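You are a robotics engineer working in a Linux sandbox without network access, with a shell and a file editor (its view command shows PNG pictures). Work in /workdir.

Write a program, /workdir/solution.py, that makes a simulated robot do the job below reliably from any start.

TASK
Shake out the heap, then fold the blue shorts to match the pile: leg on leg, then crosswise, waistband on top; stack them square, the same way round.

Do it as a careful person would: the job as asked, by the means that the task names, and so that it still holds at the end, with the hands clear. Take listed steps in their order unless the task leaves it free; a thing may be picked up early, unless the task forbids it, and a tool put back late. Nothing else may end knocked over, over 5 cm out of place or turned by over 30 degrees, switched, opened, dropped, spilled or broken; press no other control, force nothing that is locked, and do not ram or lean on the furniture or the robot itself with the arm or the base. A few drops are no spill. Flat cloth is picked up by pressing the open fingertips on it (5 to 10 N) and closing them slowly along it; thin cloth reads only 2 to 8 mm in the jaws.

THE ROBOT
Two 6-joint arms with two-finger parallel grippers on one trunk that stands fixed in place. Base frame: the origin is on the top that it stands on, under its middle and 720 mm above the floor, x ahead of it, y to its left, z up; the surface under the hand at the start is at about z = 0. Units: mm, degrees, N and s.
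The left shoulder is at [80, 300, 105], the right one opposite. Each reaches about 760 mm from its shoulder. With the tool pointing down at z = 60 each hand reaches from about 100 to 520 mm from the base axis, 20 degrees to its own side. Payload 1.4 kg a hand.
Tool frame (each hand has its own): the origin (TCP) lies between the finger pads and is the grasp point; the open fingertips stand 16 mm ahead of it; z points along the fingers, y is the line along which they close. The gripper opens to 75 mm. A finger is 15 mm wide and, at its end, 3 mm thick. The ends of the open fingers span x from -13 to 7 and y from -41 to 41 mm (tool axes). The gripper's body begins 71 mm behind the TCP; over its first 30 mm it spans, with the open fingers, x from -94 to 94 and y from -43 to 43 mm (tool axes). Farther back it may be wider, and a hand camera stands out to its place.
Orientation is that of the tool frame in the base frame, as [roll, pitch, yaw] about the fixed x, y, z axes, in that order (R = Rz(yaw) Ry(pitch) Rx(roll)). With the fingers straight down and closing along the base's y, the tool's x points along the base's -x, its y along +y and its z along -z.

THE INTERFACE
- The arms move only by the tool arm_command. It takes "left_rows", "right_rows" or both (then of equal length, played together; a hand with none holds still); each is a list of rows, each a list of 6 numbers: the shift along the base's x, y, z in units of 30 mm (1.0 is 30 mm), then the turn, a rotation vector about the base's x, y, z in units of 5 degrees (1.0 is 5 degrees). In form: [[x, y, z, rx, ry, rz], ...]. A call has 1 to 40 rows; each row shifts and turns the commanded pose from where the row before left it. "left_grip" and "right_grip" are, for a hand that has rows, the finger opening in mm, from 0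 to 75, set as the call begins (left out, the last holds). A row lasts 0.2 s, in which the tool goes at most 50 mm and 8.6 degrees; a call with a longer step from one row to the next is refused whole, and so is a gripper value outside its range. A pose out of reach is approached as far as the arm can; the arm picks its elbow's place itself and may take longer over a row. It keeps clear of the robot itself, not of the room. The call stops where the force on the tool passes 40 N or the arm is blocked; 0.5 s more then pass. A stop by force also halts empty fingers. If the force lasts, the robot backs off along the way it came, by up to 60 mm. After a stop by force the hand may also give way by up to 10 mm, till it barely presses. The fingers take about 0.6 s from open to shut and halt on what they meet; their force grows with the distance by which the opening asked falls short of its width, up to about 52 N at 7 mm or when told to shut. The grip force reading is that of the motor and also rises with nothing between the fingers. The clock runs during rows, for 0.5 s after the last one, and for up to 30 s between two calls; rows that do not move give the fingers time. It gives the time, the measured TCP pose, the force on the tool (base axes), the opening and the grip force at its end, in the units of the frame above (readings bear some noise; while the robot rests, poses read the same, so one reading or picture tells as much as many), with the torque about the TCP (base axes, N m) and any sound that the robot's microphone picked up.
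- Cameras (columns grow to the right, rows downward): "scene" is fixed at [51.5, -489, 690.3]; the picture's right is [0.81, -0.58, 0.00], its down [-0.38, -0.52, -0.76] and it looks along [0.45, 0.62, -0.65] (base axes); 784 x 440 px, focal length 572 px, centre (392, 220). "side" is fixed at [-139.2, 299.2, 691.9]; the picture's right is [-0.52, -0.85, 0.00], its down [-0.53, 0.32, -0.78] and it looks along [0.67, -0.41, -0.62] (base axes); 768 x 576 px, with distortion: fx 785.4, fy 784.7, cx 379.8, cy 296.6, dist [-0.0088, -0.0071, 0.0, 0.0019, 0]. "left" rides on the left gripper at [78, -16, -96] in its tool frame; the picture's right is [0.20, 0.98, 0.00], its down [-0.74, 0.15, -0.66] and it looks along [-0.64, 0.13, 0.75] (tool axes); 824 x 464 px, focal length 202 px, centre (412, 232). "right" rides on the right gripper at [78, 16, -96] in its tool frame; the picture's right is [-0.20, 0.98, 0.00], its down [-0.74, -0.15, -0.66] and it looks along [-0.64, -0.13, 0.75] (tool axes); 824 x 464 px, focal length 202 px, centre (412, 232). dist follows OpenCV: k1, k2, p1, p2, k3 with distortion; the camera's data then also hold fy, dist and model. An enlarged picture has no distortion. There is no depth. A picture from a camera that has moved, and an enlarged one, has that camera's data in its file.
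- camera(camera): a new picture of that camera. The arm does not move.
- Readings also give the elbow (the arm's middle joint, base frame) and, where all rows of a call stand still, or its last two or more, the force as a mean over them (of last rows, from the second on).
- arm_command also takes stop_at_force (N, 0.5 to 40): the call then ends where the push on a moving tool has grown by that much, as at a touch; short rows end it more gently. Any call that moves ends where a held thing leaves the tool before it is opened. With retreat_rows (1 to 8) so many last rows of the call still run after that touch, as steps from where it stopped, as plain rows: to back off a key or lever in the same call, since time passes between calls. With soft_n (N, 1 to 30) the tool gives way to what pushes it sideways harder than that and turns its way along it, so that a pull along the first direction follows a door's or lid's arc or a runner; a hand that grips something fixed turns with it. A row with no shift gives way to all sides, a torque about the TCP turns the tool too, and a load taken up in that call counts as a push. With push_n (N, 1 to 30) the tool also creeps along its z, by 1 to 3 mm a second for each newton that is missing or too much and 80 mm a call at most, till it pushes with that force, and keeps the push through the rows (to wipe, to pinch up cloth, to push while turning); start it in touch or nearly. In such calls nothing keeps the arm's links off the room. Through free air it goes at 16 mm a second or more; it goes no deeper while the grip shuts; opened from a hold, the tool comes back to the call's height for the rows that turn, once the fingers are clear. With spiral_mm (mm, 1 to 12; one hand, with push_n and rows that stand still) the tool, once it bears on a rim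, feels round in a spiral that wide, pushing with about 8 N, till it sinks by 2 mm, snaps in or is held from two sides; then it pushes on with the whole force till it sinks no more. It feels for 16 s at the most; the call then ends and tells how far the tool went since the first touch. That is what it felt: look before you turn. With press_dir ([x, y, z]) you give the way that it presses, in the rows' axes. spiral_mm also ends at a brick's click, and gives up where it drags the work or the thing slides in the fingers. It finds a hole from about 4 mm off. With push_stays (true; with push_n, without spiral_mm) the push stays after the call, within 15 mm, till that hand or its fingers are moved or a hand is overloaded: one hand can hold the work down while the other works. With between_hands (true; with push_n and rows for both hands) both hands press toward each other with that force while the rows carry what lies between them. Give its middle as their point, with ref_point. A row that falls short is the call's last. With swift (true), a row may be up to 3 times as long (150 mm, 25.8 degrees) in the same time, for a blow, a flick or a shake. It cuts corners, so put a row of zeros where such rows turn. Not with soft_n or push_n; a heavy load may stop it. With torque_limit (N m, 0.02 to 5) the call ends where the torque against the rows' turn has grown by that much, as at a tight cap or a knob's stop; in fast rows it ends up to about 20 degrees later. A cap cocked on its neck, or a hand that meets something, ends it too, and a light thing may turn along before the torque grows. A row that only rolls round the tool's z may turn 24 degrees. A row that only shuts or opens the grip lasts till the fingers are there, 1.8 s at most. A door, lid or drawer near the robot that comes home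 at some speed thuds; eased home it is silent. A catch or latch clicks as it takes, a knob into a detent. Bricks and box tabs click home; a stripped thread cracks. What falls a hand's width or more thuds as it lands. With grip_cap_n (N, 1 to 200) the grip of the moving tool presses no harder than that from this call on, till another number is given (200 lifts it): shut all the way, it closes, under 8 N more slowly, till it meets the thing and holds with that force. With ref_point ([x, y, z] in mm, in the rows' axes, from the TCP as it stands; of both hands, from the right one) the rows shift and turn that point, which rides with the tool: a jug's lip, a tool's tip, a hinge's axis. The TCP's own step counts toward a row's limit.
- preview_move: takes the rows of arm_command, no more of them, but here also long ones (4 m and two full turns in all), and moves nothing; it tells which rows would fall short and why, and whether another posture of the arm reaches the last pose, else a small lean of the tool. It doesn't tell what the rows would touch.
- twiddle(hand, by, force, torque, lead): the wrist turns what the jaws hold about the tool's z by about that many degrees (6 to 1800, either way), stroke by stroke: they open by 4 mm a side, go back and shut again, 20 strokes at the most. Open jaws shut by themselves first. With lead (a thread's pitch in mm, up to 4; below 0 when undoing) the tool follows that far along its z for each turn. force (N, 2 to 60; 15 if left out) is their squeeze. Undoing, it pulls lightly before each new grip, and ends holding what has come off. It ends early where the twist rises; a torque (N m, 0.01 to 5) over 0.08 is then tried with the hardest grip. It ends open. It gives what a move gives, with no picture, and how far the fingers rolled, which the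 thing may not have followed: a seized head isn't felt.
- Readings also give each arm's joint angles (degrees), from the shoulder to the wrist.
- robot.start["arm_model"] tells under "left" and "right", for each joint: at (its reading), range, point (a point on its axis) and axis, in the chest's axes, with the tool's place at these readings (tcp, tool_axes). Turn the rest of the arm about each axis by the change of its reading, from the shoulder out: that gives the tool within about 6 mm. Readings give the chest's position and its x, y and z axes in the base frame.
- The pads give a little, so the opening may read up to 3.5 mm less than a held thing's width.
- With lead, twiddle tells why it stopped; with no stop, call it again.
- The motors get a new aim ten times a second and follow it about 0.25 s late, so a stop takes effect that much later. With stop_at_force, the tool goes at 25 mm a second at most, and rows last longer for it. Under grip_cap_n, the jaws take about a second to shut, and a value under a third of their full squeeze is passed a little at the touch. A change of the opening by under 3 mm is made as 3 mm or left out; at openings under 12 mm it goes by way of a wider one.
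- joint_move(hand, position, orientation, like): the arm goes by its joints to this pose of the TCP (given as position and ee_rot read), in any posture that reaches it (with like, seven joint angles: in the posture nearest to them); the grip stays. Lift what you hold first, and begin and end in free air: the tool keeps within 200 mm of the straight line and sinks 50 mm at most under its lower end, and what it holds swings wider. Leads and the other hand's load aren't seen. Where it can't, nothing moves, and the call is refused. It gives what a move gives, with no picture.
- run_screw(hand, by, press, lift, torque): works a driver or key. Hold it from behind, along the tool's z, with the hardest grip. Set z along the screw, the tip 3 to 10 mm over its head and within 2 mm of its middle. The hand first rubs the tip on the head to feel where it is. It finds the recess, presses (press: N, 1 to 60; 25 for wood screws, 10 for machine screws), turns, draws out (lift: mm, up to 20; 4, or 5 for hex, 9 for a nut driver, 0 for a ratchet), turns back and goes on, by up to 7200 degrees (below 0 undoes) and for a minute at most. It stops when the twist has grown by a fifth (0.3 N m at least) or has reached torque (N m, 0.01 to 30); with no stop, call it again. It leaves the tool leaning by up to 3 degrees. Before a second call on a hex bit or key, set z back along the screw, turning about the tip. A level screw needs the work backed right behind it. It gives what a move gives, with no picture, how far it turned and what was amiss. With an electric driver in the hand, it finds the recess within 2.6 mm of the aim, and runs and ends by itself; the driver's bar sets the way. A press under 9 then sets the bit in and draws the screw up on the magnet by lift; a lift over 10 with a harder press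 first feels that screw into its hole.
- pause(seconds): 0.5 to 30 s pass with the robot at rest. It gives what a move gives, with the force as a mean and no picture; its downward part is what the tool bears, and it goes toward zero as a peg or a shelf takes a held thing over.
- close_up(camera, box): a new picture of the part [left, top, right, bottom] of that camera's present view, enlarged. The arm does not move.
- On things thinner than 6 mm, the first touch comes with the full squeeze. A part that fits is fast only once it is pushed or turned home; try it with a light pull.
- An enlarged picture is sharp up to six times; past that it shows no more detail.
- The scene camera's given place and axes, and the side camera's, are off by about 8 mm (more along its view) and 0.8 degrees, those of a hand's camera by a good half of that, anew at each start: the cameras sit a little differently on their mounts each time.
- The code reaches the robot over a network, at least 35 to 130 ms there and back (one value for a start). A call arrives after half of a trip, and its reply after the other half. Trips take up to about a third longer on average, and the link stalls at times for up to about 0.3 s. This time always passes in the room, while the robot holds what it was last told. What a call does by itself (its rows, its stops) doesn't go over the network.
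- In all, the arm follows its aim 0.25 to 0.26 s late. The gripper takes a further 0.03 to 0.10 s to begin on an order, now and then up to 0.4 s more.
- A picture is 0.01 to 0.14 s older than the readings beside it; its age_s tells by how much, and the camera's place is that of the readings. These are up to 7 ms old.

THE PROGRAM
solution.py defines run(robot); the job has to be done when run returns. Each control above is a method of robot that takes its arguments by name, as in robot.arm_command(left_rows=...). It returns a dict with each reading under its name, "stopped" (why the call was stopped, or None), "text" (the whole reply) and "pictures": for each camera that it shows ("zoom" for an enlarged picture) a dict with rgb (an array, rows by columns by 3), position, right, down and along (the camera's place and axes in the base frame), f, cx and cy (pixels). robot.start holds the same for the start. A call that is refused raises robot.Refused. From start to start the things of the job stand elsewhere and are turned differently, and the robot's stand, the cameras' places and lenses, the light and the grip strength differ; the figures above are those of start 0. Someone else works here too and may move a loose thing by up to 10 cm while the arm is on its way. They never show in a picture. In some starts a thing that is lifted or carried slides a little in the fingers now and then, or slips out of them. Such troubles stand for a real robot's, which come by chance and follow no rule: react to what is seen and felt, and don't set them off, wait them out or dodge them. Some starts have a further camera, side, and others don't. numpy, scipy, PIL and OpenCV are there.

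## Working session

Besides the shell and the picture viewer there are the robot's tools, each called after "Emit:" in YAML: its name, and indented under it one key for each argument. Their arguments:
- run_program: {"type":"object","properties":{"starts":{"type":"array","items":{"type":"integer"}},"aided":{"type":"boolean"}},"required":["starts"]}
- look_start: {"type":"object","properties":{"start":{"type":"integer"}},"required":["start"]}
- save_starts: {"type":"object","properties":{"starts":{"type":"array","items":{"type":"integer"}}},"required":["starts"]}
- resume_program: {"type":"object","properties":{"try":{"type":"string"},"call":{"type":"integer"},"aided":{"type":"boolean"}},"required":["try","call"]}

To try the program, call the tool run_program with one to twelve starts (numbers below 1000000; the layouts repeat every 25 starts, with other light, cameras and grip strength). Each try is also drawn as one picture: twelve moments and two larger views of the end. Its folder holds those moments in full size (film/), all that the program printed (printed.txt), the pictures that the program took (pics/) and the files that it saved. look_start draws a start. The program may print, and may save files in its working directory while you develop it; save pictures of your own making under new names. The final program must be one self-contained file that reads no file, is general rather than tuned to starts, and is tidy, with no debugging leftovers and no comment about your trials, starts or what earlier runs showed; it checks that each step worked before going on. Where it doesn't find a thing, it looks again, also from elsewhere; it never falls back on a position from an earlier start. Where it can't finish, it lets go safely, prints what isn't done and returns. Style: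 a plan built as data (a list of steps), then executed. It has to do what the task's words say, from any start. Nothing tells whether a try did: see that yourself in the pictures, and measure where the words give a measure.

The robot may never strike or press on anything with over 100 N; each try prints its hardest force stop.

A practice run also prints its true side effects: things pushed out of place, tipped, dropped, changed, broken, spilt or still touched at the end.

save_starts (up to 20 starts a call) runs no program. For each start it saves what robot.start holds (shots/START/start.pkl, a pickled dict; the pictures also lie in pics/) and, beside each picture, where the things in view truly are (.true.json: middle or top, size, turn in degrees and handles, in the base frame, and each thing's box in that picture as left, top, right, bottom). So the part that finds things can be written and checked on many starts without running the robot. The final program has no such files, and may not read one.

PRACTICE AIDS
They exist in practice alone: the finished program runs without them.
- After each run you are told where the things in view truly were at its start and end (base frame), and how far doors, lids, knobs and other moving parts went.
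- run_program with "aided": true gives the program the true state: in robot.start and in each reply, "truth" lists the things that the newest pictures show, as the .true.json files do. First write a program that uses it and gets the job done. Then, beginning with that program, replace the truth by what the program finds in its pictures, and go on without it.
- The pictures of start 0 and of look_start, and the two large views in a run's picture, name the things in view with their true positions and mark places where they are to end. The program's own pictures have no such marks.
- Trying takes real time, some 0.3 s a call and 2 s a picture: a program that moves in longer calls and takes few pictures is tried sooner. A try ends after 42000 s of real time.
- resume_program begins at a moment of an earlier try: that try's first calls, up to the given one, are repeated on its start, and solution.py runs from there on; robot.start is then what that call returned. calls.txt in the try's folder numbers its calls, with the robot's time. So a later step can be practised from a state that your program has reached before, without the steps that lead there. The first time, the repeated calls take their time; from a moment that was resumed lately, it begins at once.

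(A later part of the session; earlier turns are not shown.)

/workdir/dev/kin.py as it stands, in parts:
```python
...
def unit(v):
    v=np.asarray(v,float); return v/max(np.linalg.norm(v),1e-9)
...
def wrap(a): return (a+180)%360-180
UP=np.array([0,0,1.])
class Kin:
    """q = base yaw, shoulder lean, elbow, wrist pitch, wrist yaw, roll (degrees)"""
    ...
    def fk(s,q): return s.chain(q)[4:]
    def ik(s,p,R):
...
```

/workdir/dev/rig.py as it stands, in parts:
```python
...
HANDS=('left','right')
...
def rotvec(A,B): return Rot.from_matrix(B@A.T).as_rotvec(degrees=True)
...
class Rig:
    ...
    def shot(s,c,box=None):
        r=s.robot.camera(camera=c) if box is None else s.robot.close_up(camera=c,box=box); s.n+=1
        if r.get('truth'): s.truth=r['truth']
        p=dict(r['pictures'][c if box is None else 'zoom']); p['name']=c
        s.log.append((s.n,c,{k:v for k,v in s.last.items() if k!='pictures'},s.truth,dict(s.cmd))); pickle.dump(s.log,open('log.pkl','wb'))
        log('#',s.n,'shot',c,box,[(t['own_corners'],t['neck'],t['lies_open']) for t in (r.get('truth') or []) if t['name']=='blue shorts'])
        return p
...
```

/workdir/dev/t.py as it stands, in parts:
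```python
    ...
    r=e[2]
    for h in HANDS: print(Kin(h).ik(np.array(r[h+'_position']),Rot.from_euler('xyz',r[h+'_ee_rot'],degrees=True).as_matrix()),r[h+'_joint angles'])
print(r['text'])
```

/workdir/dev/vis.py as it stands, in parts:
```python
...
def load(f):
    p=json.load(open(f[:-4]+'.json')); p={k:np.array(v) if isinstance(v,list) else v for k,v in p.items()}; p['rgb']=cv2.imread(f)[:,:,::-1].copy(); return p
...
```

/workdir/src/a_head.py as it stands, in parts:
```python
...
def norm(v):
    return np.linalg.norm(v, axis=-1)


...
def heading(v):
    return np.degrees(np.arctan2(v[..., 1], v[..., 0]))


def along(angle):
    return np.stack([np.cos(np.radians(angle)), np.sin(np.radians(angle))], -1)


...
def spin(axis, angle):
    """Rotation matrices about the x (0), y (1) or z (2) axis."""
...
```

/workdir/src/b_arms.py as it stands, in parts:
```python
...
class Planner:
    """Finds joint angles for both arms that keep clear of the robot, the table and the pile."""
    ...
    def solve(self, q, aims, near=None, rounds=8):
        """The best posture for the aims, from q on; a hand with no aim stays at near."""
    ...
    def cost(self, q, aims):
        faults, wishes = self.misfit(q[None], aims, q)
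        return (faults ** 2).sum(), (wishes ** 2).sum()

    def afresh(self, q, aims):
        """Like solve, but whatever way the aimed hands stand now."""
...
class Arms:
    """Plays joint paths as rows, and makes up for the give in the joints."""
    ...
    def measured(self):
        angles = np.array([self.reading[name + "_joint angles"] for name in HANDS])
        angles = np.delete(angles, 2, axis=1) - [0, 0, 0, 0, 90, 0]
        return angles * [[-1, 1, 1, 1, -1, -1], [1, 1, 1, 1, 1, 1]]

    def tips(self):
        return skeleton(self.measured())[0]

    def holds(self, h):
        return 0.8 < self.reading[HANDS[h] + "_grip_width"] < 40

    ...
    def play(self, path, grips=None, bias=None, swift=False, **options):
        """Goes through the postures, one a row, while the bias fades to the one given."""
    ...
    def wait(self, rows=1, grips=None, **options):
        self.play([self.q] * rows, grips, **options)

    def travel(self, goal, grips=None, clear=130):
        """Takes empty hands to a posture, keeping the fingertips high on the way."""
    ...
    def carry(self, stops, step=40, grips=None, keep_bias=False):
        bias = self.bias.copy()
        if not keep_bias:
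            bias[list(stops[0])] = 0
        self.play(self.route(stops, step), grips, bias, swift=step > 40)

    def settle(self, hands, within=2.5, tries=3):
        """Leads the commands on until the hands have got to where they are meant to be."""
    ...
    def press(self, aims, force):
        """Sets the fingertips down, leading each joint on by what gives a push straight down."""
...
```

View /workdir/view/a.jpg

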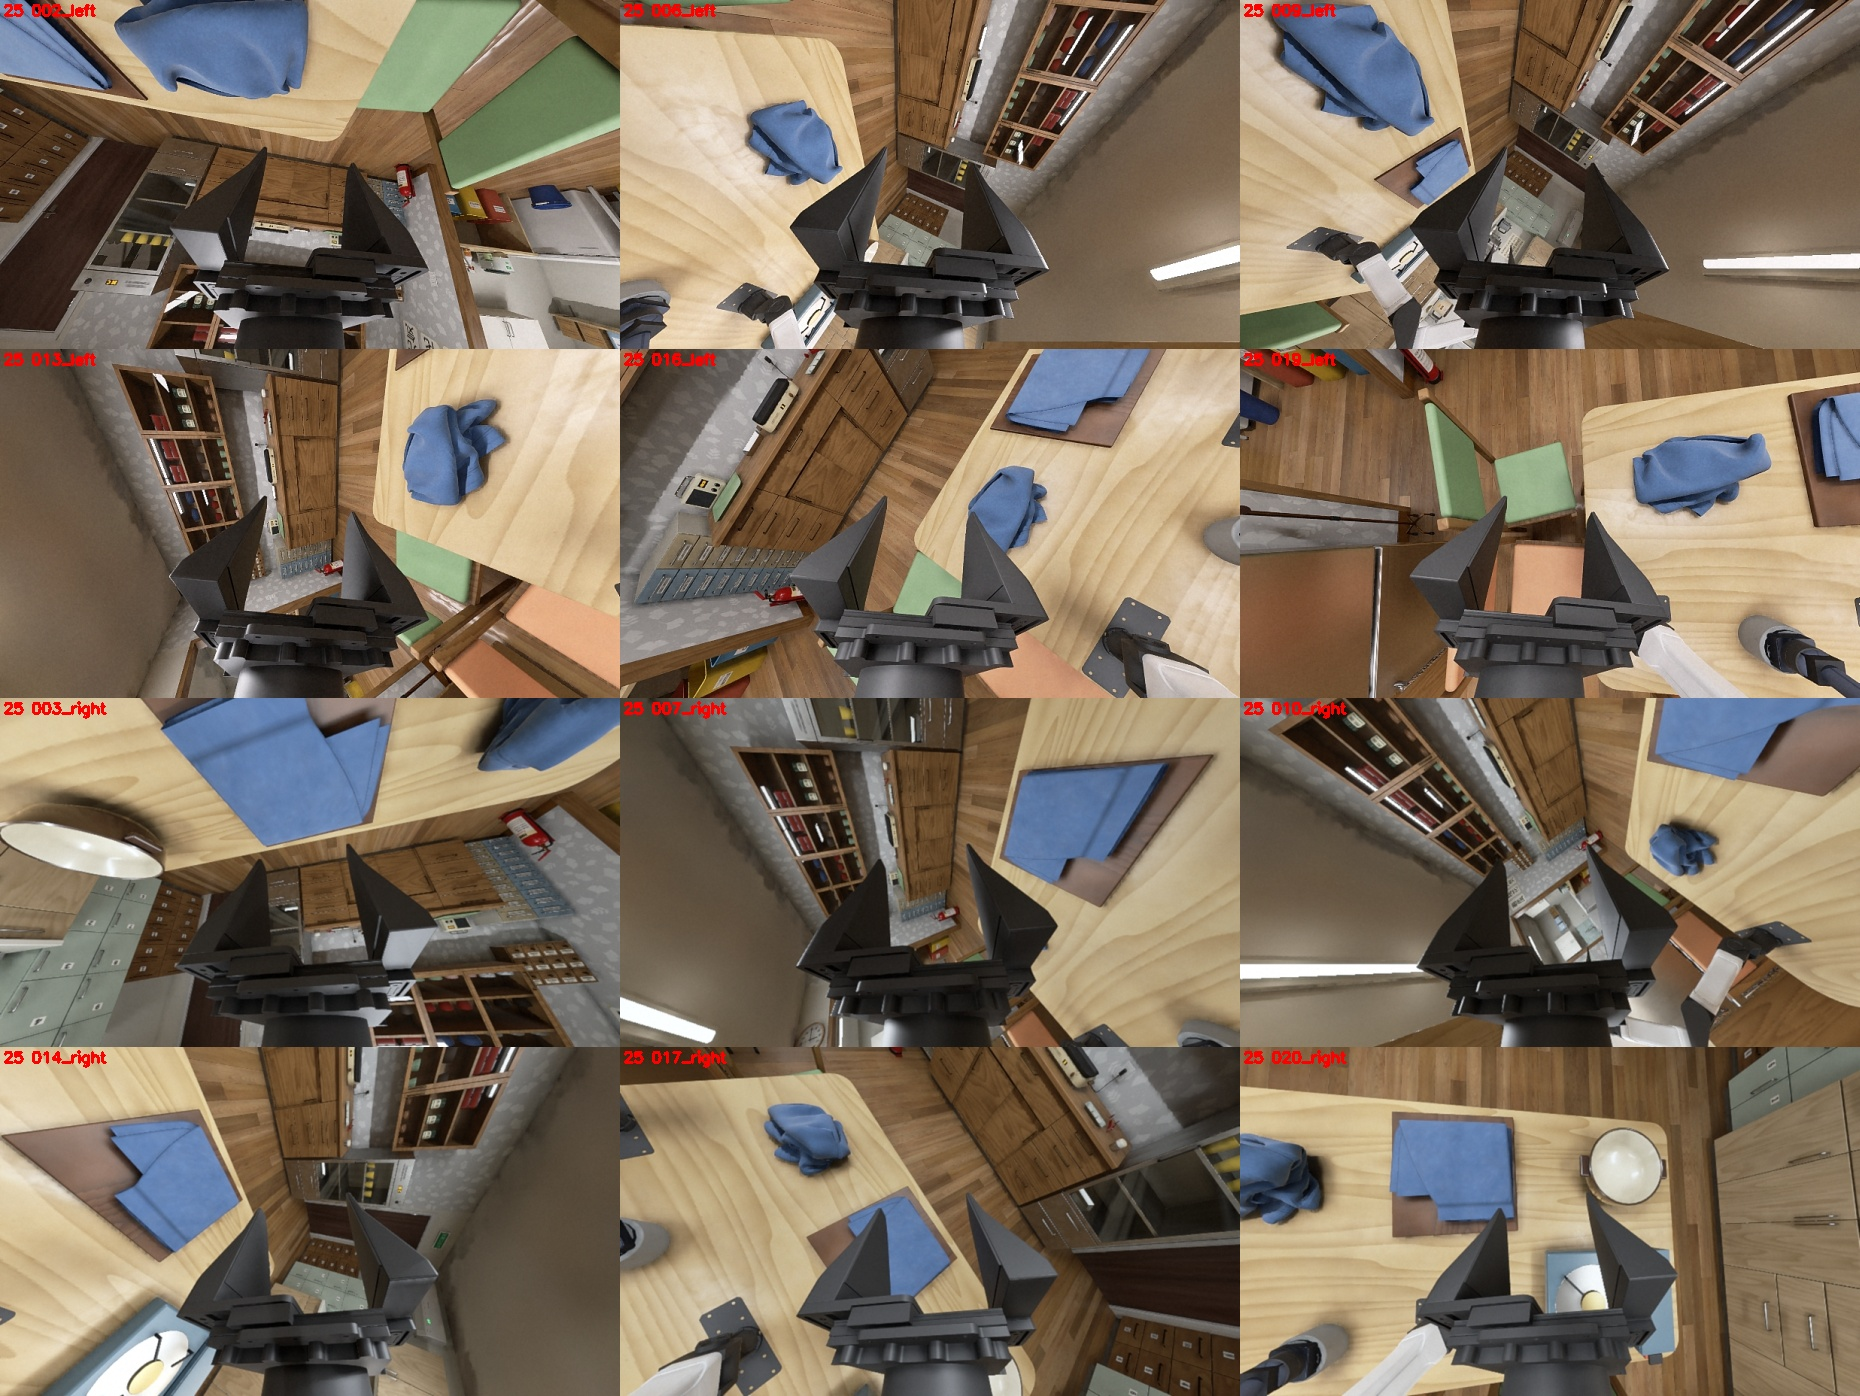

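```bash
cd /workdir && cat > src/c_pics.py <<'E'
# ---------------------------------------------------------------------------- pictures

def blueness(rgb):
    rgb = rgb.astype(np.float32) + 8
    return np.log(rgb[..., 2] / rgb[..., 0])


def disc(radius):
    size = 2 * int(round(radius)) + 1
    return cv2.getStructuringElement(cv2.MORPH_ELLIPSE, (size, size))


def grown(mask, radius):
    """A mask grown by so many cells, or shrunk if they are fewer than none."""
    change = cv2.dilate if radius > 0 else cv2.erode
    return change(mask.astype(np.uint8), disc(abs(radius))) > 0


class Grid:
    """Square cells on the table around a middle; rows run along the heading given."""

    def __init__(self, middle, half, cell, angle=0.0):
        self.middle, self.cell = np.asarray(middle, float)[:2], cell
        self.axes = np.array([along(angle), along(angle + 90)])
        self.half = (np.ones(2) * half / cell).astype(int)
        self.shape = tuple(2 * self.half + 1)
        self.points = self.place(np.stack(np.indices(self.shape), -1))

    def place(self, cells):
        return self.middle + (cells - self.half) * self.cell @ self.axes

    def cells(self, points):
        return (np.asarray(points)[..., :2] - self.middle) @ self.axes.T / self.cell + self.half

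    def raised(self, z):
        return np.dstack([self.points, np.zeros(self.shape) + z])

    def read(self, layer, points):
        cells = np.clip(np.rint(self.cells(points)).astype(int), 0, 2 * self.half)
        return layer[cells[..., 0], cells[..., 1]]

    def outlines(self, mask):
        found, _ = cv2.findContours(mask.astype(np.uint8), cv2.RETR_EXTERNAL, cv2.CHAIN_APPROX_NONE)
        return [self.place(c[:, 0, ::-1]) for c in sorted(found, key=cv2.contourArea, reverse=True)]


class Picture:
    """A picture with its camera's place, axes (as columns) and lens."""

    def __init__(self, data, name):
        self.name, self.rgb = name, np.ascontiguousarray(data["rgb"], np.uint8)
        self.place = np.array(data["position"], float)
        self.axes = np.array([data["right"], data["down"], data["along"]], float).T
        self.focus = np.array([data["f"], data.get("fy", data["f"])], float)
        self.centre = np.array([data["cx"], data["cy"]], float)

    def pixels(self, points):
        seen = (points - self.place) @ self.axes
        return self.centre + self.focus * seen[..., :2] / np.maximum(seen[..., 2:], 1e-2)

    def rays(self, pixels):
        """Directions in the camera's own axes."""
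        flat = (pixels - self.centre) / self.focus
        return unit(np.concatenate([flat, np.ones_like(flat[..., :1])], -1))

    def sample(self, points):
        """The colours in which points appear, and which of them are in the picture."""
        uv = self.pixels(points).astype(np.float32)
        inside = ((uv >= 0) & (uv <= np.array(self.rgb.shape[1::-1]) - 1)).all(-1)
        return cv2.remap(self.rgb, uv, None, cv2.INTER_LINEAR, None, cv2.BORDER_REPLICATE), inside


E
cat > dev/spy.py <<'E'
import time,pickle,os,numpy as np,builtins
np.set_printoptions(suppress=True,precision=1,linewidth=200)
def log(*a):
    with open('log.txt','a') as f: builtins.print(*a,file=f)
def start_no():
    try: return int(os.getcwd().split('start')[-1].split('_')[0])
    except ValueError: return int(os.environ.get('START',0))
class Spy:
    """logs every call; keeps the newest truth"""
    def __init__(s,robot):
        s.r=robot; s.start=robot.start; s.Refused=robot.Refused; s.n=0; s.t0=time.time(); s.truth={}; s.keep(robot.start); s.c0=time.process_time(); s.rec=open('calls.pkl','wb'); s.dump('start',{},robot.start)
    def dump(s,name,kw,r): pickle.dump((s.n,name,kw,{k:v for k,v in r.items() if k!='pictures'}),s.rec); s.rec.flush()
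    def keep(s,r):
        for t in r.get('truth') or []:
            if not(t['name']=='folded shorts' and t['centre'][2]<25): s.truth[t['name']]=t
    def __getattr__(s,name):
        def call(**kw):
            cpu=time.process_time()-s.c0
            r=getattr(s.r,name)(**kw); s.n+=1; s.keep(r); s.dump(name,kw,r)
            head=f"#{s.n} t={r.get('time_s')} real={time.time()-s.t0:.0f} cpu={cpu:.2f}"
            if name in('camera','close_up'):
                log(head,name,*kw.values(),*[(np.array(t['own_corners']+[t['neck']]).astype(int).tolist(),t['lies_open'],t['top_z']) for t in r.get('truth') or [] if t['name']=='blue shorts' and 'neck' in t])
            else:
                extra=[l for l in r['text'].split('\n') if l and not l.startswith(('time_s','left_','right_','chest','left joints','right joints'))]
                log(head,len(kw.get('left_rows',[])),{k:v for k,v in kw.items() if 'rows' not in k} or '',*[f"{h[0].upper()}{np.array(r[h+'_position']).round()} F{np.array(r[h+'_wrist_force']).round()} w{r[h+'_grip_width']}" for h in('left','right')],'STOP '+str(r['stopped']) if r['stopped'] else '',*extra)
            s.c0=time.process_time()
            return r
        return call
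E
cat > dev/core.py <<'E'
import glob as _g
for _f in sorted(_g.glob('/workdir/src/*.py')): exec(compile(open(_f).read(),_f,'exec'))
E
cat > dev/mock.py <<'E'
import sys,os,pickle,json,glob,numpy as np; sys.path.insert(0,'/workdir/dev')
from kin import Kin,Rot
import core
class Refused(Exception): pass
class Mock:
    Refused=Refused
    def __init__(s,n):
        s.start=pickle.load(open(f'/workdir/shots/{n}/start.pkl','rb')); s.k={h:Kin(h) for h in core.HANDS}; s.t=0; s.w={h:75 for h in core.HANDS}
        s.p={h:(np.array(s.start[h+'_position']),Rot.from_euler('xyz',s.start[h+'_ee_rot'],degrees=True).as_matrix()) for h in core.HANDS}
        s.truth=s.start['truth']=sum([json.load(open(f))['things'] for f in glob.glob(f'/workdir/shots/{n}/pics/*.true.json')],[]); s.pl=core.Planner()
    def q(s): return np.array([s.k[h].ik(*s.p[h]) for h in core.HANDS])
    def reading(s,text=''):
        r=dict(time_s=round(s.t,1),stopped=None,text=text)
        for h,q,sg in zip(core.HANDS,s.q(),(-1,1)):
            r.update({h+'_position':list(s.p[h][0]),h+'_wrist_force':[0,0,0],h+'_grip_width':s.w[h],h+'_joint angles':[sg*q[0],q[1],0,q[2],q[3],90+sg*q[4],sg*q[5]]})
        return r
    def arm_command(s,**kw):
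        worst=0; jump=0; assert len(kw['left_rows'])<=40
        for rows in zip(kw['left_rows'],kw['right_rows']):
            q0=s.q()
            for h,row in zip(core.HANDS,np.array(rows)):
                f=3 if kw.get('swift') else 1; assert np.linalg.norm(row[:3])*30<=50*f and np.linalg.norm(row[3:])*5<=8.6*f
                s.p[h]=(s.p[h][0]+row[:3]*30,Rot.from_rotvec(row[3:]*5,degrees=True).as_matrix()@s.p[h][1]); s.w[h]=max(4,kw.get(h+'_grip',s.w[h]))
            s.t+=.2; worst=max(worst,s.pl.cost(s.q(),{})[0]); jump=max(jump,abs(s.q()-q0).max())
        s.t+=.6
        return s.reading(f'fault {worst:.1f} jump {jump:.0f} q {s.q().round().astype(int).tolist()}')
    def camera(s,camera):
        p=dict(s.start['pictures'][camera])
        if camera in core.HANDS:
            R0=Rot.from_euler('xyz',s.start[camera+'_ee_rot'],degrees=True).as_matrix(); P,R=s.p[camera]; D=R@R0.T
            p['position']=P+D@(np.array(p['position'])-s.start[camera+'_position'])
            for k in('right','down','along'): p[k]=D@p[k]
        return dict(pictures={camera:p},truth=s.truth)
    def close_up(s,camera,box): return dict(pictures={'zoom':s.camera(camera)['pictures'][camera]},truth=s.truth)
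if __name__=='__main__':
    os.environ['START']=sys.argv[1]; os.makedirs('/tmp/mock',exist_ok=True); os.chdir('/tmp/mock'); open('log.txt','w')
    sys.path.insert(0,'/workdir'); import solution; solution.run(Mock(int(sys.argv[1])%25))
E
cat > dev/exp.py <<'E'
from core import *
from spy import *
LOOKS=np.array([[[-24,-21,53,83,-4,-87],[-26,5,61,82,-54,93]],[[26,5,61,82,54,-93],[24,-21,53,83,4,87]],[[66,-17,90,83,36,-108],[-70,-10,80,83,-36,105]]],float)
PARK=np.array([[30,-10,80,80,0,0],[-30,-10,80,80,0,0]],float)
class Exp:
    def __init__(s,robot):
        s.r=Spy(robot); s.a=Arms(s.r); s.cap=None; s.force=9
        if 'folded shorts' in s.r.truth: s.know()
    def know(s):
        s.pile=np.array(s.r.truth['folded shorts']['centre'][:2]); s.a.planner.bumps=[(s.pile,180,45)]; s.far=s.pile[0]+210; s.mid=s.pile[1]+430
    def shot(s,c): return Picture(s.r.camera(camera=c)['pictures'][c],c)
    def zoom(s,c,pts,p=None):
        p=p or s.shot(c); uv=p.pixels(np.array(pts,float)); H,W=p.rgb.shape[:2]; lo=np.clip(uv.min(0)-10,0,[W-40,H-40]); hi=np.clip(uv.max(0)+10,lo+40,[W,H])
        return Picture(s.r.close_up(camera=c,box=[int(v) for v in (*lo,*hi)])['pictures']['zoom'],c)
    def sh(s): return s.r.truth['blue shorts']
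    def oc(s): return np.array(s.sh()['own_corners']+[s.sh()['neck']])
    def region(s):
        c=np.array(s.sh()['corners']); m=c.mean(0); return np.vstack([m+(c-m)*1.1,s.oc()])
    def look(s,k=0):
        s.a.travel(LOOKS[k],{0:75,1:75}); s.a.wait(1)
        for c in HANDS: p=s.shot(c); s.zoom(c,s.region(),p)
    def survey(s):
        for k in(2,1,0): s.look(k)
        s.shot('scene'); s.know()
    def tip(s,h,p,u):
        pic=s.shot(HANDS[h]); g=Grid(p,60,1,heading(u)); rgb,ok=pic.sample(g.raised(3)); b=blueness(cv2.GaussianBlur(rgb,(0,0),1)); B=blueness(pic.rgb); t=np.median(B[B<-.15])
        cloth=grown(grown((b>t+.5)&ok,-2),2); table=(b<t+.2)&ok&(rgb[...,0]>70); P=g.points[cloth&grown(table,4)]; P=P[norm(P-p)<30]
        if not len(P): log('tip none',p); return p
        q=P[((P-p)@u-.25*norm(P-p)).argmax()]; log('tip',h,p,'seen',q-p); return q
    def pinch(s,spots,then=None,opening=60,z=0):
        """spots: hand -> (tip, outward, depth, jaw angle against across, servo, lean)"""
        a=s.a; pl=a.planner; best=None; base=np.array([a.q[h] if a.holds(h) else PARK[h] for h in(0,1)])
        keep={h:a.aim(h) for h in(0,1) if a.holds(h) and h not in spots}
        for flips in itertools.product((0,180),repeat=len(spots)):
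            aims={h:Aim(at(v[0]-v[1]*v[2],z),wrap(heading(v[1])+v[3]+f),1,-v[1]*v[5]) for (h,v),f in zip(spots.items(),flips)}
            q=pl.solve(pl.afresh(base,aims),{**aims,**keep},base); c=pl.cost(q,aims); c=c[0]*5+c[1]+sum((q[h,5]/70)**2 for h in aims)
            if not best or c<best[0]: best=c,q,aims
        c,q,aims=best; log('pinch',round(c,1),q.round(),{h:round(v.yaw) for h,v in aims.items()})
        up=lambda d:{**keep,**{h:replace(v,point=v.point+UP*d) for h,v in aims.items()}}
        a.travel(pl.solve(q,up(45)),{h:opening for h in aims}); a.settle(aims,6,1)
        for h,v in spots.items():
            t=s.tip(h,v[0],v[1])
            if v[4]: aims[h].point=at(t-v[1]*v[2],z)
        a.carry([up(22)],25,keep_bias=True); a.settle(aims,3,2); log('lag',(a.q-a.measured())[list(aims)],'bias',a.bias[list(aims)])
        a.press(aims,s.force); log('pressed',{h:a.tips()[h]-aims[h].point for h in aims})
        if s.cap: a.wait(1,{h:0 for h in aims},grip_cap_n=s.cap)
        else: a.wait(1,{h:0 for h in aims})
        for h in aims: s.shot(HANDS[h])
        a.carry([up(50)],30); return all(a.holds(h) for h in aims)
    def release(s,hs,up=70):
        a=s.a; a.wait(1,{h:55 for h in hs}); a.carry([{h:replace(a.aim(h),point=a.aim(h).point+UP*up) for h in hs}],40)
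    def pair(s,mid,span,ang=90,rise=0):
        """both hands; ang is the heading from the right hand to the left one"""
        d=at(along(ang)*span/2,rise/2); return {0:Aim(np.array(mid)+d,s.yaw0[0]+ang),1:Aim(np.array(mid)-d,s.yaw0[1]+ang)}
    def shake(s,stop,n=3,d=(50,0,-90)):
        a=s.a; top=a.q; low=a.planner.solve(top,{h:replace(v,point=v.point+d) for h,v in stop.items()},rounds=15)
        a.play([low,low,top,top]*n,swift=True)
E
cat > solution.py <<'E'
import sys; sys.path.insert(0,'/workdir/dev')
from exp import *
STARTS=[25,33,12,9,10,23,4,6,5,20,3,11]
def run(robot):
    v=STARTS.index(start_no()); e=Exp(robot); a=e.a; e.survey(); e.cap=[None,50][v%2]; kind=v//2
    oc=e.oc(); turn=heading(oc[2]-oc[3])-heading(np.array([56,140.])); T=lambda p:oc[3,:2]+spin(2,turn)[:2,:2]@(np.array(p)-[314,117])
    W=(T([300,112]),along(turn+180),16,0,True,.3); lobe=(T([313,203]),along(turn+165),14,0,True,.4)
    def spread(span):
        e.yaw0=[np.clip(wrap(a.aim(h).yaw),-60,60)-90 for h in(0,1)]
        t=a.tips(); m=t.mean(0); top=e.pair([430,e.mid,570],span)
        a.carry([e.pair(at(m,300),(span+norm(t[0]-t[1]))/2),top],70); e.shake(top); log('span',norm(a.tips()[0]-a.tips()[1])); e.shot('scene'); e.shot('left'); e.shot('right')
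        a.carry([e.pair([e.far-30,e.mid,520],span-15)],60); a.carry([e.pair([e.far-170,e.mid,170],span-15),e.pair([300,e.mid,50],span-15),e.pair([200,e.mid,12],span-25)],[40,70][v%2])
        e.release((0,1)); e.look(); e.shot('scene')
    def corner(i,jaw=0):
        oc=e.oc()[:,:2]; u=unit(unit(oc[i]-oc[4])+unit(oc[i]-oc[3-i])); return (oc[i]+u*15,u,18,jaw,True,0)
    def lobe_now():
        oc=e.oc()[:,:2]; R=spin(2,heading(oc[2]-oc[4])-heading(np.array([-37,52.])))[:2,:2]; return (oc[2]+R@[-57,-54],R@along(165),14,0,True,.4)
    if kind==0:
        if not e.pinch({1:W},opening=50): return
        g=a.aim(1); a.carry([{1:replace(g,point=g.point+[-40,-110,0])}]); a.travel(np.array([LOOKS[0][0],a.q[1]])); p=e.shot('left'); e.zoom('left',e.region(),p)
        e.pinch({0:lobe_now()},opening=55); spread(330)
    elif kind==1:
        if not e.pinch({0:lobe},opening=55): return
        g=a.aim(0); a.carry([{0:replace(g,point=g.point+[-30,80,0])}]); a.travel(np.array([a.q[0],LOOKS[1][1]])); p=e.shot('right'); e.zoom('right',e.region(),p)
        e.pinch({1:(e.oc()[3,:2]+W[1]*15,)+W[1:]},opening=50); spread(330)
    else:
        if not e.pinch({1:W},opening=50): return
        g=a.aim(1); top={1:Aim(np.array([400,20,620.]),30)}
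        a.carry([{1:replace(g,point=g.point+[-30,-30,150])},top],70); e.shake(top)
        a.travel(np.array([[50,-25,80,70,25,-100],a.q[1]])); box=[[x,y,z] for x in(250,550) for y in(-80,120) for z in(0,640)]
        e.zoom('left',box); e.shot('scene')
        a.travel(np.array([[25,-22,56,83,25,106],a.q[1]])); e.zoom('left',box)
        way={2:[[480,250,480],[330,20,170],[170,-90,30]],3:[[560,100,520],[400,50,170],[170,-20,30]],4:[[330,260,500],[330,60,170],[200,-110,30]],5:[[430,160,420],[330,-20,250],[230,-100,150]]}[kind]
        a.travel(np.array([LOOKS[2][0],a.q[1]])); a.carry([{1:Aim(np.array(p,float),40)} for p in way],60); p=e.shot('left'); e.zoom('left',e.region(),p); e.shot('scene')
        c=corner(2); e.pinch({0:c[:4]+(False,0)},opening=50); spread(380)
    jaw=[0,45,-45][v%3]
    if not e.pinch({0:corner(2,jaw),1:corner(3,-jaw)}): return
    spread(385)
    # waist corner on waist corner
    oc=e.oc(); c=corner(2,45)
    if not e.pinch({0:c}): return
    g=a.aim(0); arc=[{0:Aim(at(oc[2]+(oc[3]-oc[2])*(1-np.cos(t))/2,12+110*np.sin(t)),g.yaw)} for t in np.linspace(0,np.pi,7)[1:]]
    a.carry(arc,50); a.settle([0],4,1); e.release([0]); e.look(); oc=e.oc()[:,:2]; u=unit(oc[4]-oc[3]); n=along(heading(u)+90)
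    if not e.pinch({0:(oc[4]+n*10,unit(u+n),25,45,True,0),1:((oc[2]+oc[3])/2+unit(n-u)*15,unit(n-u),25,-45,True,0)},opening=65): return
    e.yaw0=[a.aim(h).yaw-90 for h in(0,1)]; top=e.pair([430,e.mid,570],175,90,-40)
    a.carry([e.pair([330,e.mid-40,300],170,90,-40),top],70); e.shake(top,2); log('span',norm(a.tips()[0]-a.tips()[1])); e.shot('scene'); e.shot('left'); e.shot('right')
    a.carry([e.pair([e.far-60,e.mid-50,520],175,90,-40)],60); a.carry([e.pair([e.far-170,e.mid-50,170],175,90,-40),e.pair([300,e.mid-50,50],175,80),e.pair([160,e.mid-50,12],170,77)],50)
    e.release((0,1)); e.look(); e.shot('scene')
E
for s in 25 5; do python3 dev/mock.py $s; done; grep -v "camera\|close_up" /tmp/mock/log.txt | sed 's/F\[0 0 0\]//g; s/real=[0-9]*//' | cut -c1-230 | head -90
```

```text
#1 t=3.6  cpu=0.05 15 {'left_grip': 75, 'right_grip': 75, 'swift': True} L[280. 472. 324.]  w75 R[ 279. -516.  347.]  w75  fault 0.0 jump 9 q [[66, -17, 90, 83, 36, -108], [-70, -10, 80, 83, -36, 105]]
#2 t=4.4  cpu=0.00 1  L[280. 472. 324.]  w75 R[ 279. -516.  347.]  w75  fault 0.0 jump 0 q [[66, -17, 90, 83, 36, -108], [-70, -10, 80, 83, -36, 105]]
#7 t=6.8  cpu=0.02 9 {'left_grip': 75, 'right_grip': 75, 'swift': True} L[414. 295. 408.]  w75 R[ 251. -180.  486.]  w75  fault 0.0 jump 14 q [[26, 5, 61, 82, 54, -93], [24, -21, 53, 83, 4, 87]]
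#8 t=7.6  cpu=0.00 1  L[414. 295. 408.]  w75 R[ 251. -180.  486.]  w75  fault 0.0 jump 0 q [[26, 5, 61, 82, 54, -93], [24, -21, 53, 83, 4, 87]]
#13 t=9.4  cpu=0.01 6 {'left_grip': 75, 'right_grip': 75, 'swift': True} L[251. 180. 486.]  w75 R[ 415. -295.  408.]  w75  fault 0.0 jump 12 q [[-24, -21, 53, 83, -4, -87], [-26, 5, 61, 82, -54, 93]]
#14 t=10.2  cpu=0.00 1  L[251. 180. 486.]  w75 R[ 415. -295.  408.]  w75  fault 0.0 jump 0 q [[-24, -21, 53, 83, -4, -87], [-26, 5, 61, 82, -54, 93]]
pinch 0.7 [[ 30. -10.  80.  80.   0.   0.]
 [ 62.  62.  35.  67.  20.  51.]] {1: 3}
#20 t=13.0  cpu=0.09 11 {'right_grip': 50, 'swift': True} L[290. 433. 275.]  w75 R[338. 165.  59.]  w50  fault 0.0 jump 10 q [[30, -10, 80, 80, 0, 0], [63, 60, 30, 72, 24, 51]]
tip none [330.3 165.2]
#22 t=14.2  cpu=0.03 3  L[290. 433. 275.]  w75 R[339. 165.  36.]  w50  fault 0.0 jump 1 q [[30, -10, 80, 80, 0, 0], [62, 63, 30, 72, 22, 52]]
lag [[-0.  -0.1  0.1 -0.1 -0.1 -0.1]] bias [[0. 0. 0. 0. 0. 0.]]
#23 t=15.8  cpu=0.02 5  L[290. 433. 275.]  w75 R[318. 138. -48.]  w50  fault 87.3 jump 2 q [[30, -10, 80, 80, 0, 0], [61, 70, 33, 74, 18, 53]]
pressed {1: array([-24.1, -30.1, -63.3])}
#24 t=16.6  cpu=0.00 1 {'right_grip': 0} L[290. 433. 275.]  w75 R[318. 138. -48.]  w4  fault 87.3 jump 0 q [[30, -10, 80, 80, 0, 0], [61, 70, 33, 74, 18, 53]]
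#26 t=18.0  cpu=0.03 4  L[290. 433. 275.]  w75 R[338. 165.  64.]  w4  fault 0.0 jump 3 q [[30, -10, 80, 80, 0, 0], [63, 60, 30, 72, 24, 52]]
#27 t=21.2  cpu=0.10 13 {'swift': True} L[290. 433. 275.]  w75 R[389.   9. 615.]  w4  fault 0.0 jump 20 q [[30, -10, 80, 80, 0, 0], [38, 14, 30, 27, -8, 21]]
#28 t=24.2  cpu=0.02 12 {'swift': True} L[290. 433. 275.]  w75 R[389.   9. 615.]  w4  fault 0.0 jump 12 q [[30, -10, 80, 80, 0, 0], [38, 14, 30, 27, -8, 21]]
#29 t=26.8  cpu=0.03 10 {'swift': True} L[303. 420. 422.]  w75 R[389.   9. 615.]  w4  fault 0.0 jump 13 q [[50, -25, 80, 70, 25, -100], [38, 14, 30, 27, -8, 21]]
#33 t=31.2  cpu=0.05 19 {'swift': True} L[282. 368. 487.]  w75 R[389.   9. 615.]  w4  fault 0.0 jump 14 q [[25, -22, 56, 83, 25, 106], [38, 14, 30, 27, -8, 21]]
#36 t=36.2  cpu=0.05 22 {'swift': True} L[280. 472. 324.]  w75 R[389.   9. 615.]  w4  fault 0.0 jump 13 q [[66, -17, 90, 83, 36, -108], [38, 14, 30, 27, -8, 21]]
#37 t=41.2  cpu=0.18 22 {'swift': True} L[280. 472. 324.]  w75 R[ 200. -110.   46.]  w4  fault 0.0 jump 16 q [[66, -17, 90, 83, 36, -108], [52, 6, 117, 58, 0, 12]]
pinch 0.1 [[ -2.  27.  96.  58.  -1.  26.]
 [ 52.   5. 118.  58.   0.  11.]] {0: -29}
#41 t=45.2  cpu=0.10 17 {'left_grip': 50, 'swift': True} L[393. 312.  61.]  w50 R[ 200. -110.   46.]  w4  fault 0.0 jump 10 q [[-1, 22, 92, 64, 1, 28], [52, 5, 118, 57, 0, 12]]
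tip 0 [377.9 320.3] seen [-28.7  -2.4]
#43 t=46.4  cpu=0.03 3  L[393. 312.  38.]  w50 R[ 200. -110.   46.]  w4  fault 0.0 jump 1 q [[-2, 25, 94, 61, 0, 27], [52, 4, 118, 57, 0, 12]]
lag [[-0.1  0.1 -0.1  0.  -0.   0. ]] bias [[0. 0. 0. 0. 0. 0.]]
#44 t=47.8  cpu=0.02 4  L[388. 307. -11.]  w50 R[ 200. -110.   46.]  w4  fault 0.0 jump 3 q [[-2, 30, 99, 54, 1, 27], [52, 4, 118, 57, 0, 12]]
pressed {0: array([ -5.9,  -4.5, -26.9])}
#45 t=48.6  cpu=0.00 1 {'left_grip': 0} L[388. 307. -11.]  w4 R[ 200. -110.   46.]  w4  fault 0.0 jump 0 q [[-2, 30, 99, 54, 1, 27], [52, 4, 118, 57, 0, 12]]
#47 t=50.0  cpu=0.02 4  L[393. 312.  66.]  w4 R[ 200. -110.   46.]  w4  fault 0.0 jump 4 q [[-1, 22, 91, 66, 0, 28], [52, 4, 118, 57, 0, 12]]
#48 t=53.2  cpu=0.15 13 {'swift': True} L[414. 341. 570.]  w4 R[417. -45. 568.]  w4  fault 0.0 jump 16 q [[-7, 4, 30, 57, -18, 44], [37, 12, 30, 41, 2, -5]]
#49 t=56.2  cpu=0.03 12 {'swift': True} L[414. 341. 570.]  w4 R[417. -45. 568.]  w4  fault 0.0 jump 8 q [[-7, 4, 30, 57, -18, 44], [37, 12, 30, 41, 2, -5]]
span 380.33964870257853
#53 t=57.8  cpu=0.03 5  L[568. 335. 520.]  w4 R[570. -36. 517.]  w4  fault 0.0 jump 6 q [[-2, 22, 30, 37, -9, 40], [28, 29, 30, 19, 0, -13]]
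#54 t=64.0  cpu=0.22 28  L[203. 333.  28.]  w4 R[200. -23.  28.]  w4  fault 0.0 jump 15 q [[7, -3, 133, 63, 4, 41], [60, 21, 102, 58, 0, 20]]
#55 t=64.8  cpu=0.00 1 {'left_grip': 55, 'right_grip': 55} L[203. 333.  28.]  w55 R[200. -23.  28.]  w55  fault 0.0 jump 0 q [[7, -3, 133, 63, 4, 41], [60, 21, 102, 58, 0, 20]]
#56 t=66.2  cpu=0.04 4  L[200. 332.  98.]  w55 R[200. -24.  98.]  w55  fault 0.0 jump 7 q [[2, -22, 128, 73, 0, 37], [60, 16, 92, 71, 0, 20]]
#57 t=69.4  cpu=0.05 13 {'left_grip': 75, 'right_grip': 75, 'swift': True} L[251. 180. 486.]  w75 R[ 415. -295.  408.]  w75  fault 0.0 jump 12 q [[-24, -21, 53, 83, -4, -87], [-26, 5, 61, 82, -54, 93]]
#58 t=70.2  cpu=0.00 1  L[251. 180. 486.]  w75 R[ 415. -295.  408.]  w75  fault 0.0 jump 0 q [[-24, -21, 53, 83, -4, -87], [-26, 5, 61, 82, -54, 93]]
pinch 2.5 [[ -0.  18. 108.  51.   9.  73.]
 [ 58.  54.  52.  50.  -4.  -8.]] {0: -74, 1: 68}
#64 t=73.8  cpu=0.23 15 {'left_grip': 60, 'right_grip': 60, 'swift': True} L[393. 314.  61.]  w60 R[344. 166.  59.]  w60  fault 0.0 jump 14 q [[-1, 15, 101, 62, 7, 73], [58, 52, 45, 57, -4, -8]]
tip 0 [377.9 320.3] seen [-17.4  24.4]
tip none [330.2 165.1]
#67 t=75.0  cpu=0.05 3  L[376. 336.  38.]  w60 R[344. 167.  37.]  w60  fault 0.0 jump 5 q [[-1, 15, 107, 57, 0, 73], [58, 60, 36, 63, -3, -9]]
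lag [[-0.1  0.1 -0.  -0.  -0.   0. ]
 [-0.   0.2 -0.3  0.2 -0.1 -0. ]] bias [[0. 0. 0. 0. 0. 0.]
 [0. 0. 0. 0. 0. 0.]]
#68 t=76.4  cpu=0.03 4  L[360. 330.  -9.]  w60 R[325. 135. -49.]  w60  fault 3.6 jump 3 q [[0, 20, 113, 51, 5, 71], [58, 70, 35, 68, -3, -9]]
pressed {0: array([-17.7,  -7.9, -25. ]), 1: array([-21. , -35.3, -64.5])}
#69 t=77.2  cpu=0.00 1 {'left_grip': 0, 'right_grip': 0} L[360. 330.  -9.]  w4 R[325. 135. -49.]  w4  fault 3.6 jump 0 q [[0, 20, 113, 51, 5, 71], [58, 70, 35, 68, -3, -9]]
#72 t=78.6  cpu=0.03 4  L[376. 336.  66.]  w4 R[344. 166.  65.]  w4  fault 0.1 jump 4 q [[-1, 14, 103, 64, 0, 73], [58, 59, 30, 67, -4, -9]]
#73 t=81.6  cpu=0.14 12 {'swift': True} L[414. 343. 572.]  w4 R[417. -48. 568.]  w4  fault 0.1 jump 13 q [[-12, 5, 30, 61, -27, 78], [41, 12, 30, 42, 7, -29]]
#74 t=84.6  cpu=0.02 12 {'swift': True} L[414. 343. 572.]  w4 R[417. -48. 568.]  w4  fault 0.1 jump 9 q [[-12, 5, 30, 61, -27, 78], [41, 12, 30, 42, 7, -29]]
span 385.33867011012387
#78 t=86.2  cpu=0.05 5  L[568. 337. 521.]  w4 R[570. -39. 517.]  w4  fault 0.1 jump 6 q [[-5, 22, 30, 41, -13, 74], [30, 29, 31, 20, 1, -35]]
#79 t=91.8  cpu=0.25 25  L[200. 334.  28.]  w4 R[200. -26.  28.]  w4  fault 0.0 jump 17 q [[-1, -19, 143, 58, 0, 58], [63, 22, 101, 58, 0, 2]]
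#80 t=92.6  cpu=0.00 1 {'left_grip': 55, 'right_grip': 55} L[200. 334.  28.]  w55 R[200. -26.  28.]  w55  fault 0.0 jump 0 q [[-1, -19, 143, 58, 0, 58], [63, 22, 101, 58, 0, 2]]
#81 t=94.0  cpu=0.04 4  L[200. 334.  98.]  w55 R[200. -26.  98.]  w55  fault 0.0 jump 5 q [[-1, -25, 130, 75, 0, 58], [63, 17, 92, 71, 0, 3]]
#82 t=97.6  cpu=0.06 15 {'left_grip': 75, 'right_grip': 75, 'swift': True} L[251. 180. 486.]  w75 R[ 415. -295.  408.]  w75  fault 0.0 jump 13 q [[-24, -21, 53, 83, -4, -87], [-26, 5, 61, 82, -54, 93]]
#83 t=98.4  cpu=0.00 1  L[251. 180. 486.]  w75 R[ 415. -295.  408.]  w75  fault 0.0 jump 0 q [[-24, -21, 53, 83, -4, -87], [-26, 5, 61, 82, -54, 93]]
pinch 0.0 [[  4.  28.  95.  59.   0. -12.]
 [-30. -10.  80.  80.   0.   0.]] {0: 16}
#89 t=101.0  cpu=0.07 10 {'left_grip': 60, 'swift': True} L[393. 312.  61.]  w60 R[ 290. -433.  275.]  w75  fault 0.0 jump 12 q [[4, 23, 91, 65, 0, -13], [-30, -10, 80, 80, 0, 0]]
tip 0 [377.9 320.3] seen [-12.5   0.1]
#91 t=102.2  cpu=0.03 3  L[381. 312.  38.]  w60 R[ 290. -433.  275.]  w75  fault 0.0 jump 2 q [[4, 24, 96, 61, 0, -12], [-30, -10, 80, 80, 0, 0]]
lag [[-0.1  0.1 -0.1  0.  -0.   0. ]] bias [[0. 0. 0. 0. 0. 0.]]
#92 t=103.6  cpu=0.01 4  L[378. 314.  -9.]  w60 R[ 290. -433.  275.]  w75  fault 0.0 jump 3 q [[4, 28, 102, 53, -1, -12], [-30, -10, 80, 80, 0, 0]]
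pressed {0: array([ -3.8,   2.3, -25.4])}
#93 t=104.4  cpu=0.00 1 {'left_grip': 0} L[378. 314.  -9.]  w4 R[ 290. -433.  275.]  w75  fault 0.0 jump 0 q [[4, 28, 102, 53, -1, -12], [-30, -10, 80, 80, 0, 0]]
#95 t=105.8  cpu=0.02 4  L[380. 312.  66.]  w4 R[ 290. -433.  275.]  w75  fault 0.0 jump 4 q [[4, 20, 94, 65, 0, -13], [-30, -10, 80, 80, 0, 0]]
#96 t=108.0  cpu=0.06 8  L[344. 171.  28.]  w4 R[ 290. -433.  275.]  w75  fault 0.0 jump 7 q [[-20, 21, 102, 58, 0, -36], [-30, -10, 80, 80, 0, 0]]
#97 t=108.8  cpu=0.00 1 {'left_grip': 55} L[344. 171.  28.]  w55 R[ 290. -433.  275.]  w75  fault 0.0 jump 0 q [[-20, 21, 102, 58, 0, -36], [-30, -10, 80, 80, 0, 0]]
#98 t=110.2  cpu=0.03 4  L[343. 171.  98.]  w55 R[ 290. -433.  275.]  w75  fault 0.0 jump 4 q [[-20, 15, 93, 70, 0, -36], [-30, -10, 80, 80, 0, 0]]
#99 t=112.8  cpu=0.02 10 {'left_grip': 75, 'right_grip': 75, 'swift': True} L[251. 180. 486.]  w75 R[ 415. -295.  408.]  w75  fault 0.0 jump 12 q [[-24, -21, 53, 83, -4, -87], [-26, 5, 61, 82, -54, 93]]
#100 t=113.6  cpu=0.00 1  L[251. 180. 486.]  w75 R[ 415. -295.  408.]  w75  fault 0.0 jump 0 q [[-24, -21, 53, 83, -4, -87], [-26, 5, 61, 82, -54, 93]]
pinch 381.7 [[  -9.   34.   85.   61.    5.   24.]
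 [  73.   74.   30.   57.   36. -113.]] {0: -43, 1: 137}
#105 t=119.4  cpu=0.28 26 {'left_grip': 65, 'right_grip': 65, 'swift': True} L[424. 250.  61.]  w65 R[362. 241.  53.]  w65  fault 27.4 jump 14 q [[-7, 19, 96, 52, 8, 24], [76, 75, 31, 51, 56, -115]]
tip 0 [424.7 270.9] seen [-0.9 -4. ]
tip 1 [352.5 241.6] seen [-10.   -0.3]
#108 t=121.0  cpu=0.05 5  L[423. 245.  38.]  w65 R[354. 240.  33.]  w65  fault 15.7 jump 3 q [[-9, 22, 97, 51, 7, 27], [75, 74, 31, 56, 46, -114]]
lag [[-0.   0.1 -0.1  0.  -0.   0.1]
 [-0.   0.4 -0.7  0.5  0.   0.1]] bias [[0. 0. 0. 0. 0. 0.]
 [0. 0. 0. 0. 0. 0.]]
#109 t=123.2  cpu=0.07 8  L[412. 246. -15.]  w65 R[323. 204. -90.]  w65  fault 1608.2 jump 3 q [[-9, 33, 94, 53, 5, 27], [74, 79, 34, 63, 27, -114]]
pressed {0: array([-12.6,   2.7, -30.9]), 1: array([ -37.2,  -38.8, -104.4])}
#110 t=124.0  cpu=0.00 1 {'left_grip': 0, 'right_grip': 0} L[412. 246. -15.]  w4 R[323. 204. -90.]  w4  fault 1608.2 jump 0 q [[-9, 33, 94, 53, 5, 27], [74, 79, 34, 63, 27, -114]]
```

```bash
cd /workdir && cat > dev/t.py <<'E'
import sys,pickle,glob; sys.path.insert(0,'dev')
from rig import *
E=[];T=[]
for f in glob.glob('runs/00[5678]*/log.pkl'):
  for e in pickle.load(open(f,'rb')):
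    r=e[2]
    if len(e)<5 or 'left_moment' not in r: continue
    for h in HANDS:
        if '006' in f and h=='left' and e[0]>6: continue
        k=Kin(h); q=k.ik(np.array(r[h+'_position']),Rot.from_euler('xyz',r[h+'_ee_rot'],degrees=True).as_matrix()); qc=k.ik(*e[4][h])
        if q is None or qc is None: continue
        p,R=k.fk(q); J=np.array([np.r_[(k.fk(q+d)[0]-p)/1000,np.radians(rotvec(R,k.fk(q+d)[1]))]/np.radians(.1) for d in np.eye(6)*.1])
        E.append(q-qc); T.append(J@np.r_[r[h+'_wrist_force'],r[h+'_moment']])
E=np.array(E);T=np.array(T); ok=abs(E).max(1)<10; E=E[ok];T=T[ok]
for j in range(6): print(j,len(E),np.polyfit(np.radians(E[:,j]),T[:,j],1),np.corrcoef(E[:,j],T[:,j])[0,1].round(2),np.percentile(E[:,j],[5,25,75,95]))
E
python3 dev/t.py; for s in 33 12 10 4 3; do python3 dev/mock.py $s; grep -c . /tmp/mock/log.txt; grep -o "^#[0-9]* \|fault [1-9][0-9.]*\|pinch [0-9.]*" /tmp/mock/log.txt | grep -B1 "fault\|pinch" | tr '\n' ' '; echo; done
```

```text
0 312 [23.7 -0. ] 0.51 [-0.6 -0.3  0.3  0.7]
1 312 [23.6 -0. ] 0.47 [-1.5 -0.6  0.5  0.9]
2 312 [25.1 -0.1] 0.7 [-1.2 -0.6  1.   2. ]
3 312 [-0.3  0.1] -0.03 [-2.1 -0.9  0.7  1.8]
4 312 [0.6 0. ] 0.12 [-2.2 -1.1  1.1  2.2]
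5 312 [ 2.1 -0. ] 0.75 [-4.2 -1.1  0.9  2.6]
153
#19  pinch 0.3 -- #30  pinch 0.3 -- #53  pinch 1.0 -- #78  pinch 0.3 -- #94  pinch 59.4 -- #98  fault 1.2 #99  fault 639.9 #100  fault 639.9 -- #103  fault 381.0 
153
#19  pinch 0.3 -- #30  pinch 0.2 -- #53  pinch 1.8 -- #78  pinch 0.4 -- #94  pinch 57.4 -- #99  fault 696.0 #100  fault 696.0 -- #103  fault 519.4 
163
#19  pinch 0.9 -- #23  fault 38.7 #24  fault 38.7 -- #40  pinch 0.2 -- #63  pinch 3.2 -- #68  fault 110.4 #69  fault 110.4 -- #72  fault 3.2 -- #88  pinch 0.0 -- #104  pinch 180.5 #105  fault 10.6 -- #108  fault 3.9 #109  fault 968.7 #110  fault 968.7 -- #113  fault 806.2 #114  fault 36.6 
163
#19  pinch 0.5 -- #40  pinch 0.0 -- #63  pinch 1.1 -- #88  pinch 0.2 -- #104  pinch 62.4 #105  fault 1.1 -- #108  fault 1.1 #109  fault 745.2 #110  fault 745.2 -- #113  fault 505.4 #114  fault 9.7 
163
#19  pinch 0.2 -- #40  pinch 0.0 -- #63  pinch 1.6 -- #68  fault 4.0 #69  fault 4.0 -- #88  pinch 0.2 -- #104  pinch 215.2 #105  fault 68.3 -- #108  fault 75.3 #109  fault 1200.9 #110  fault 1200.9 -- #113  fault 771.9 
```

```bash
cd /workdir && sed -i 's/s.force=9/s.force=7/' dev/exp.py
```

```text
(no output)
```

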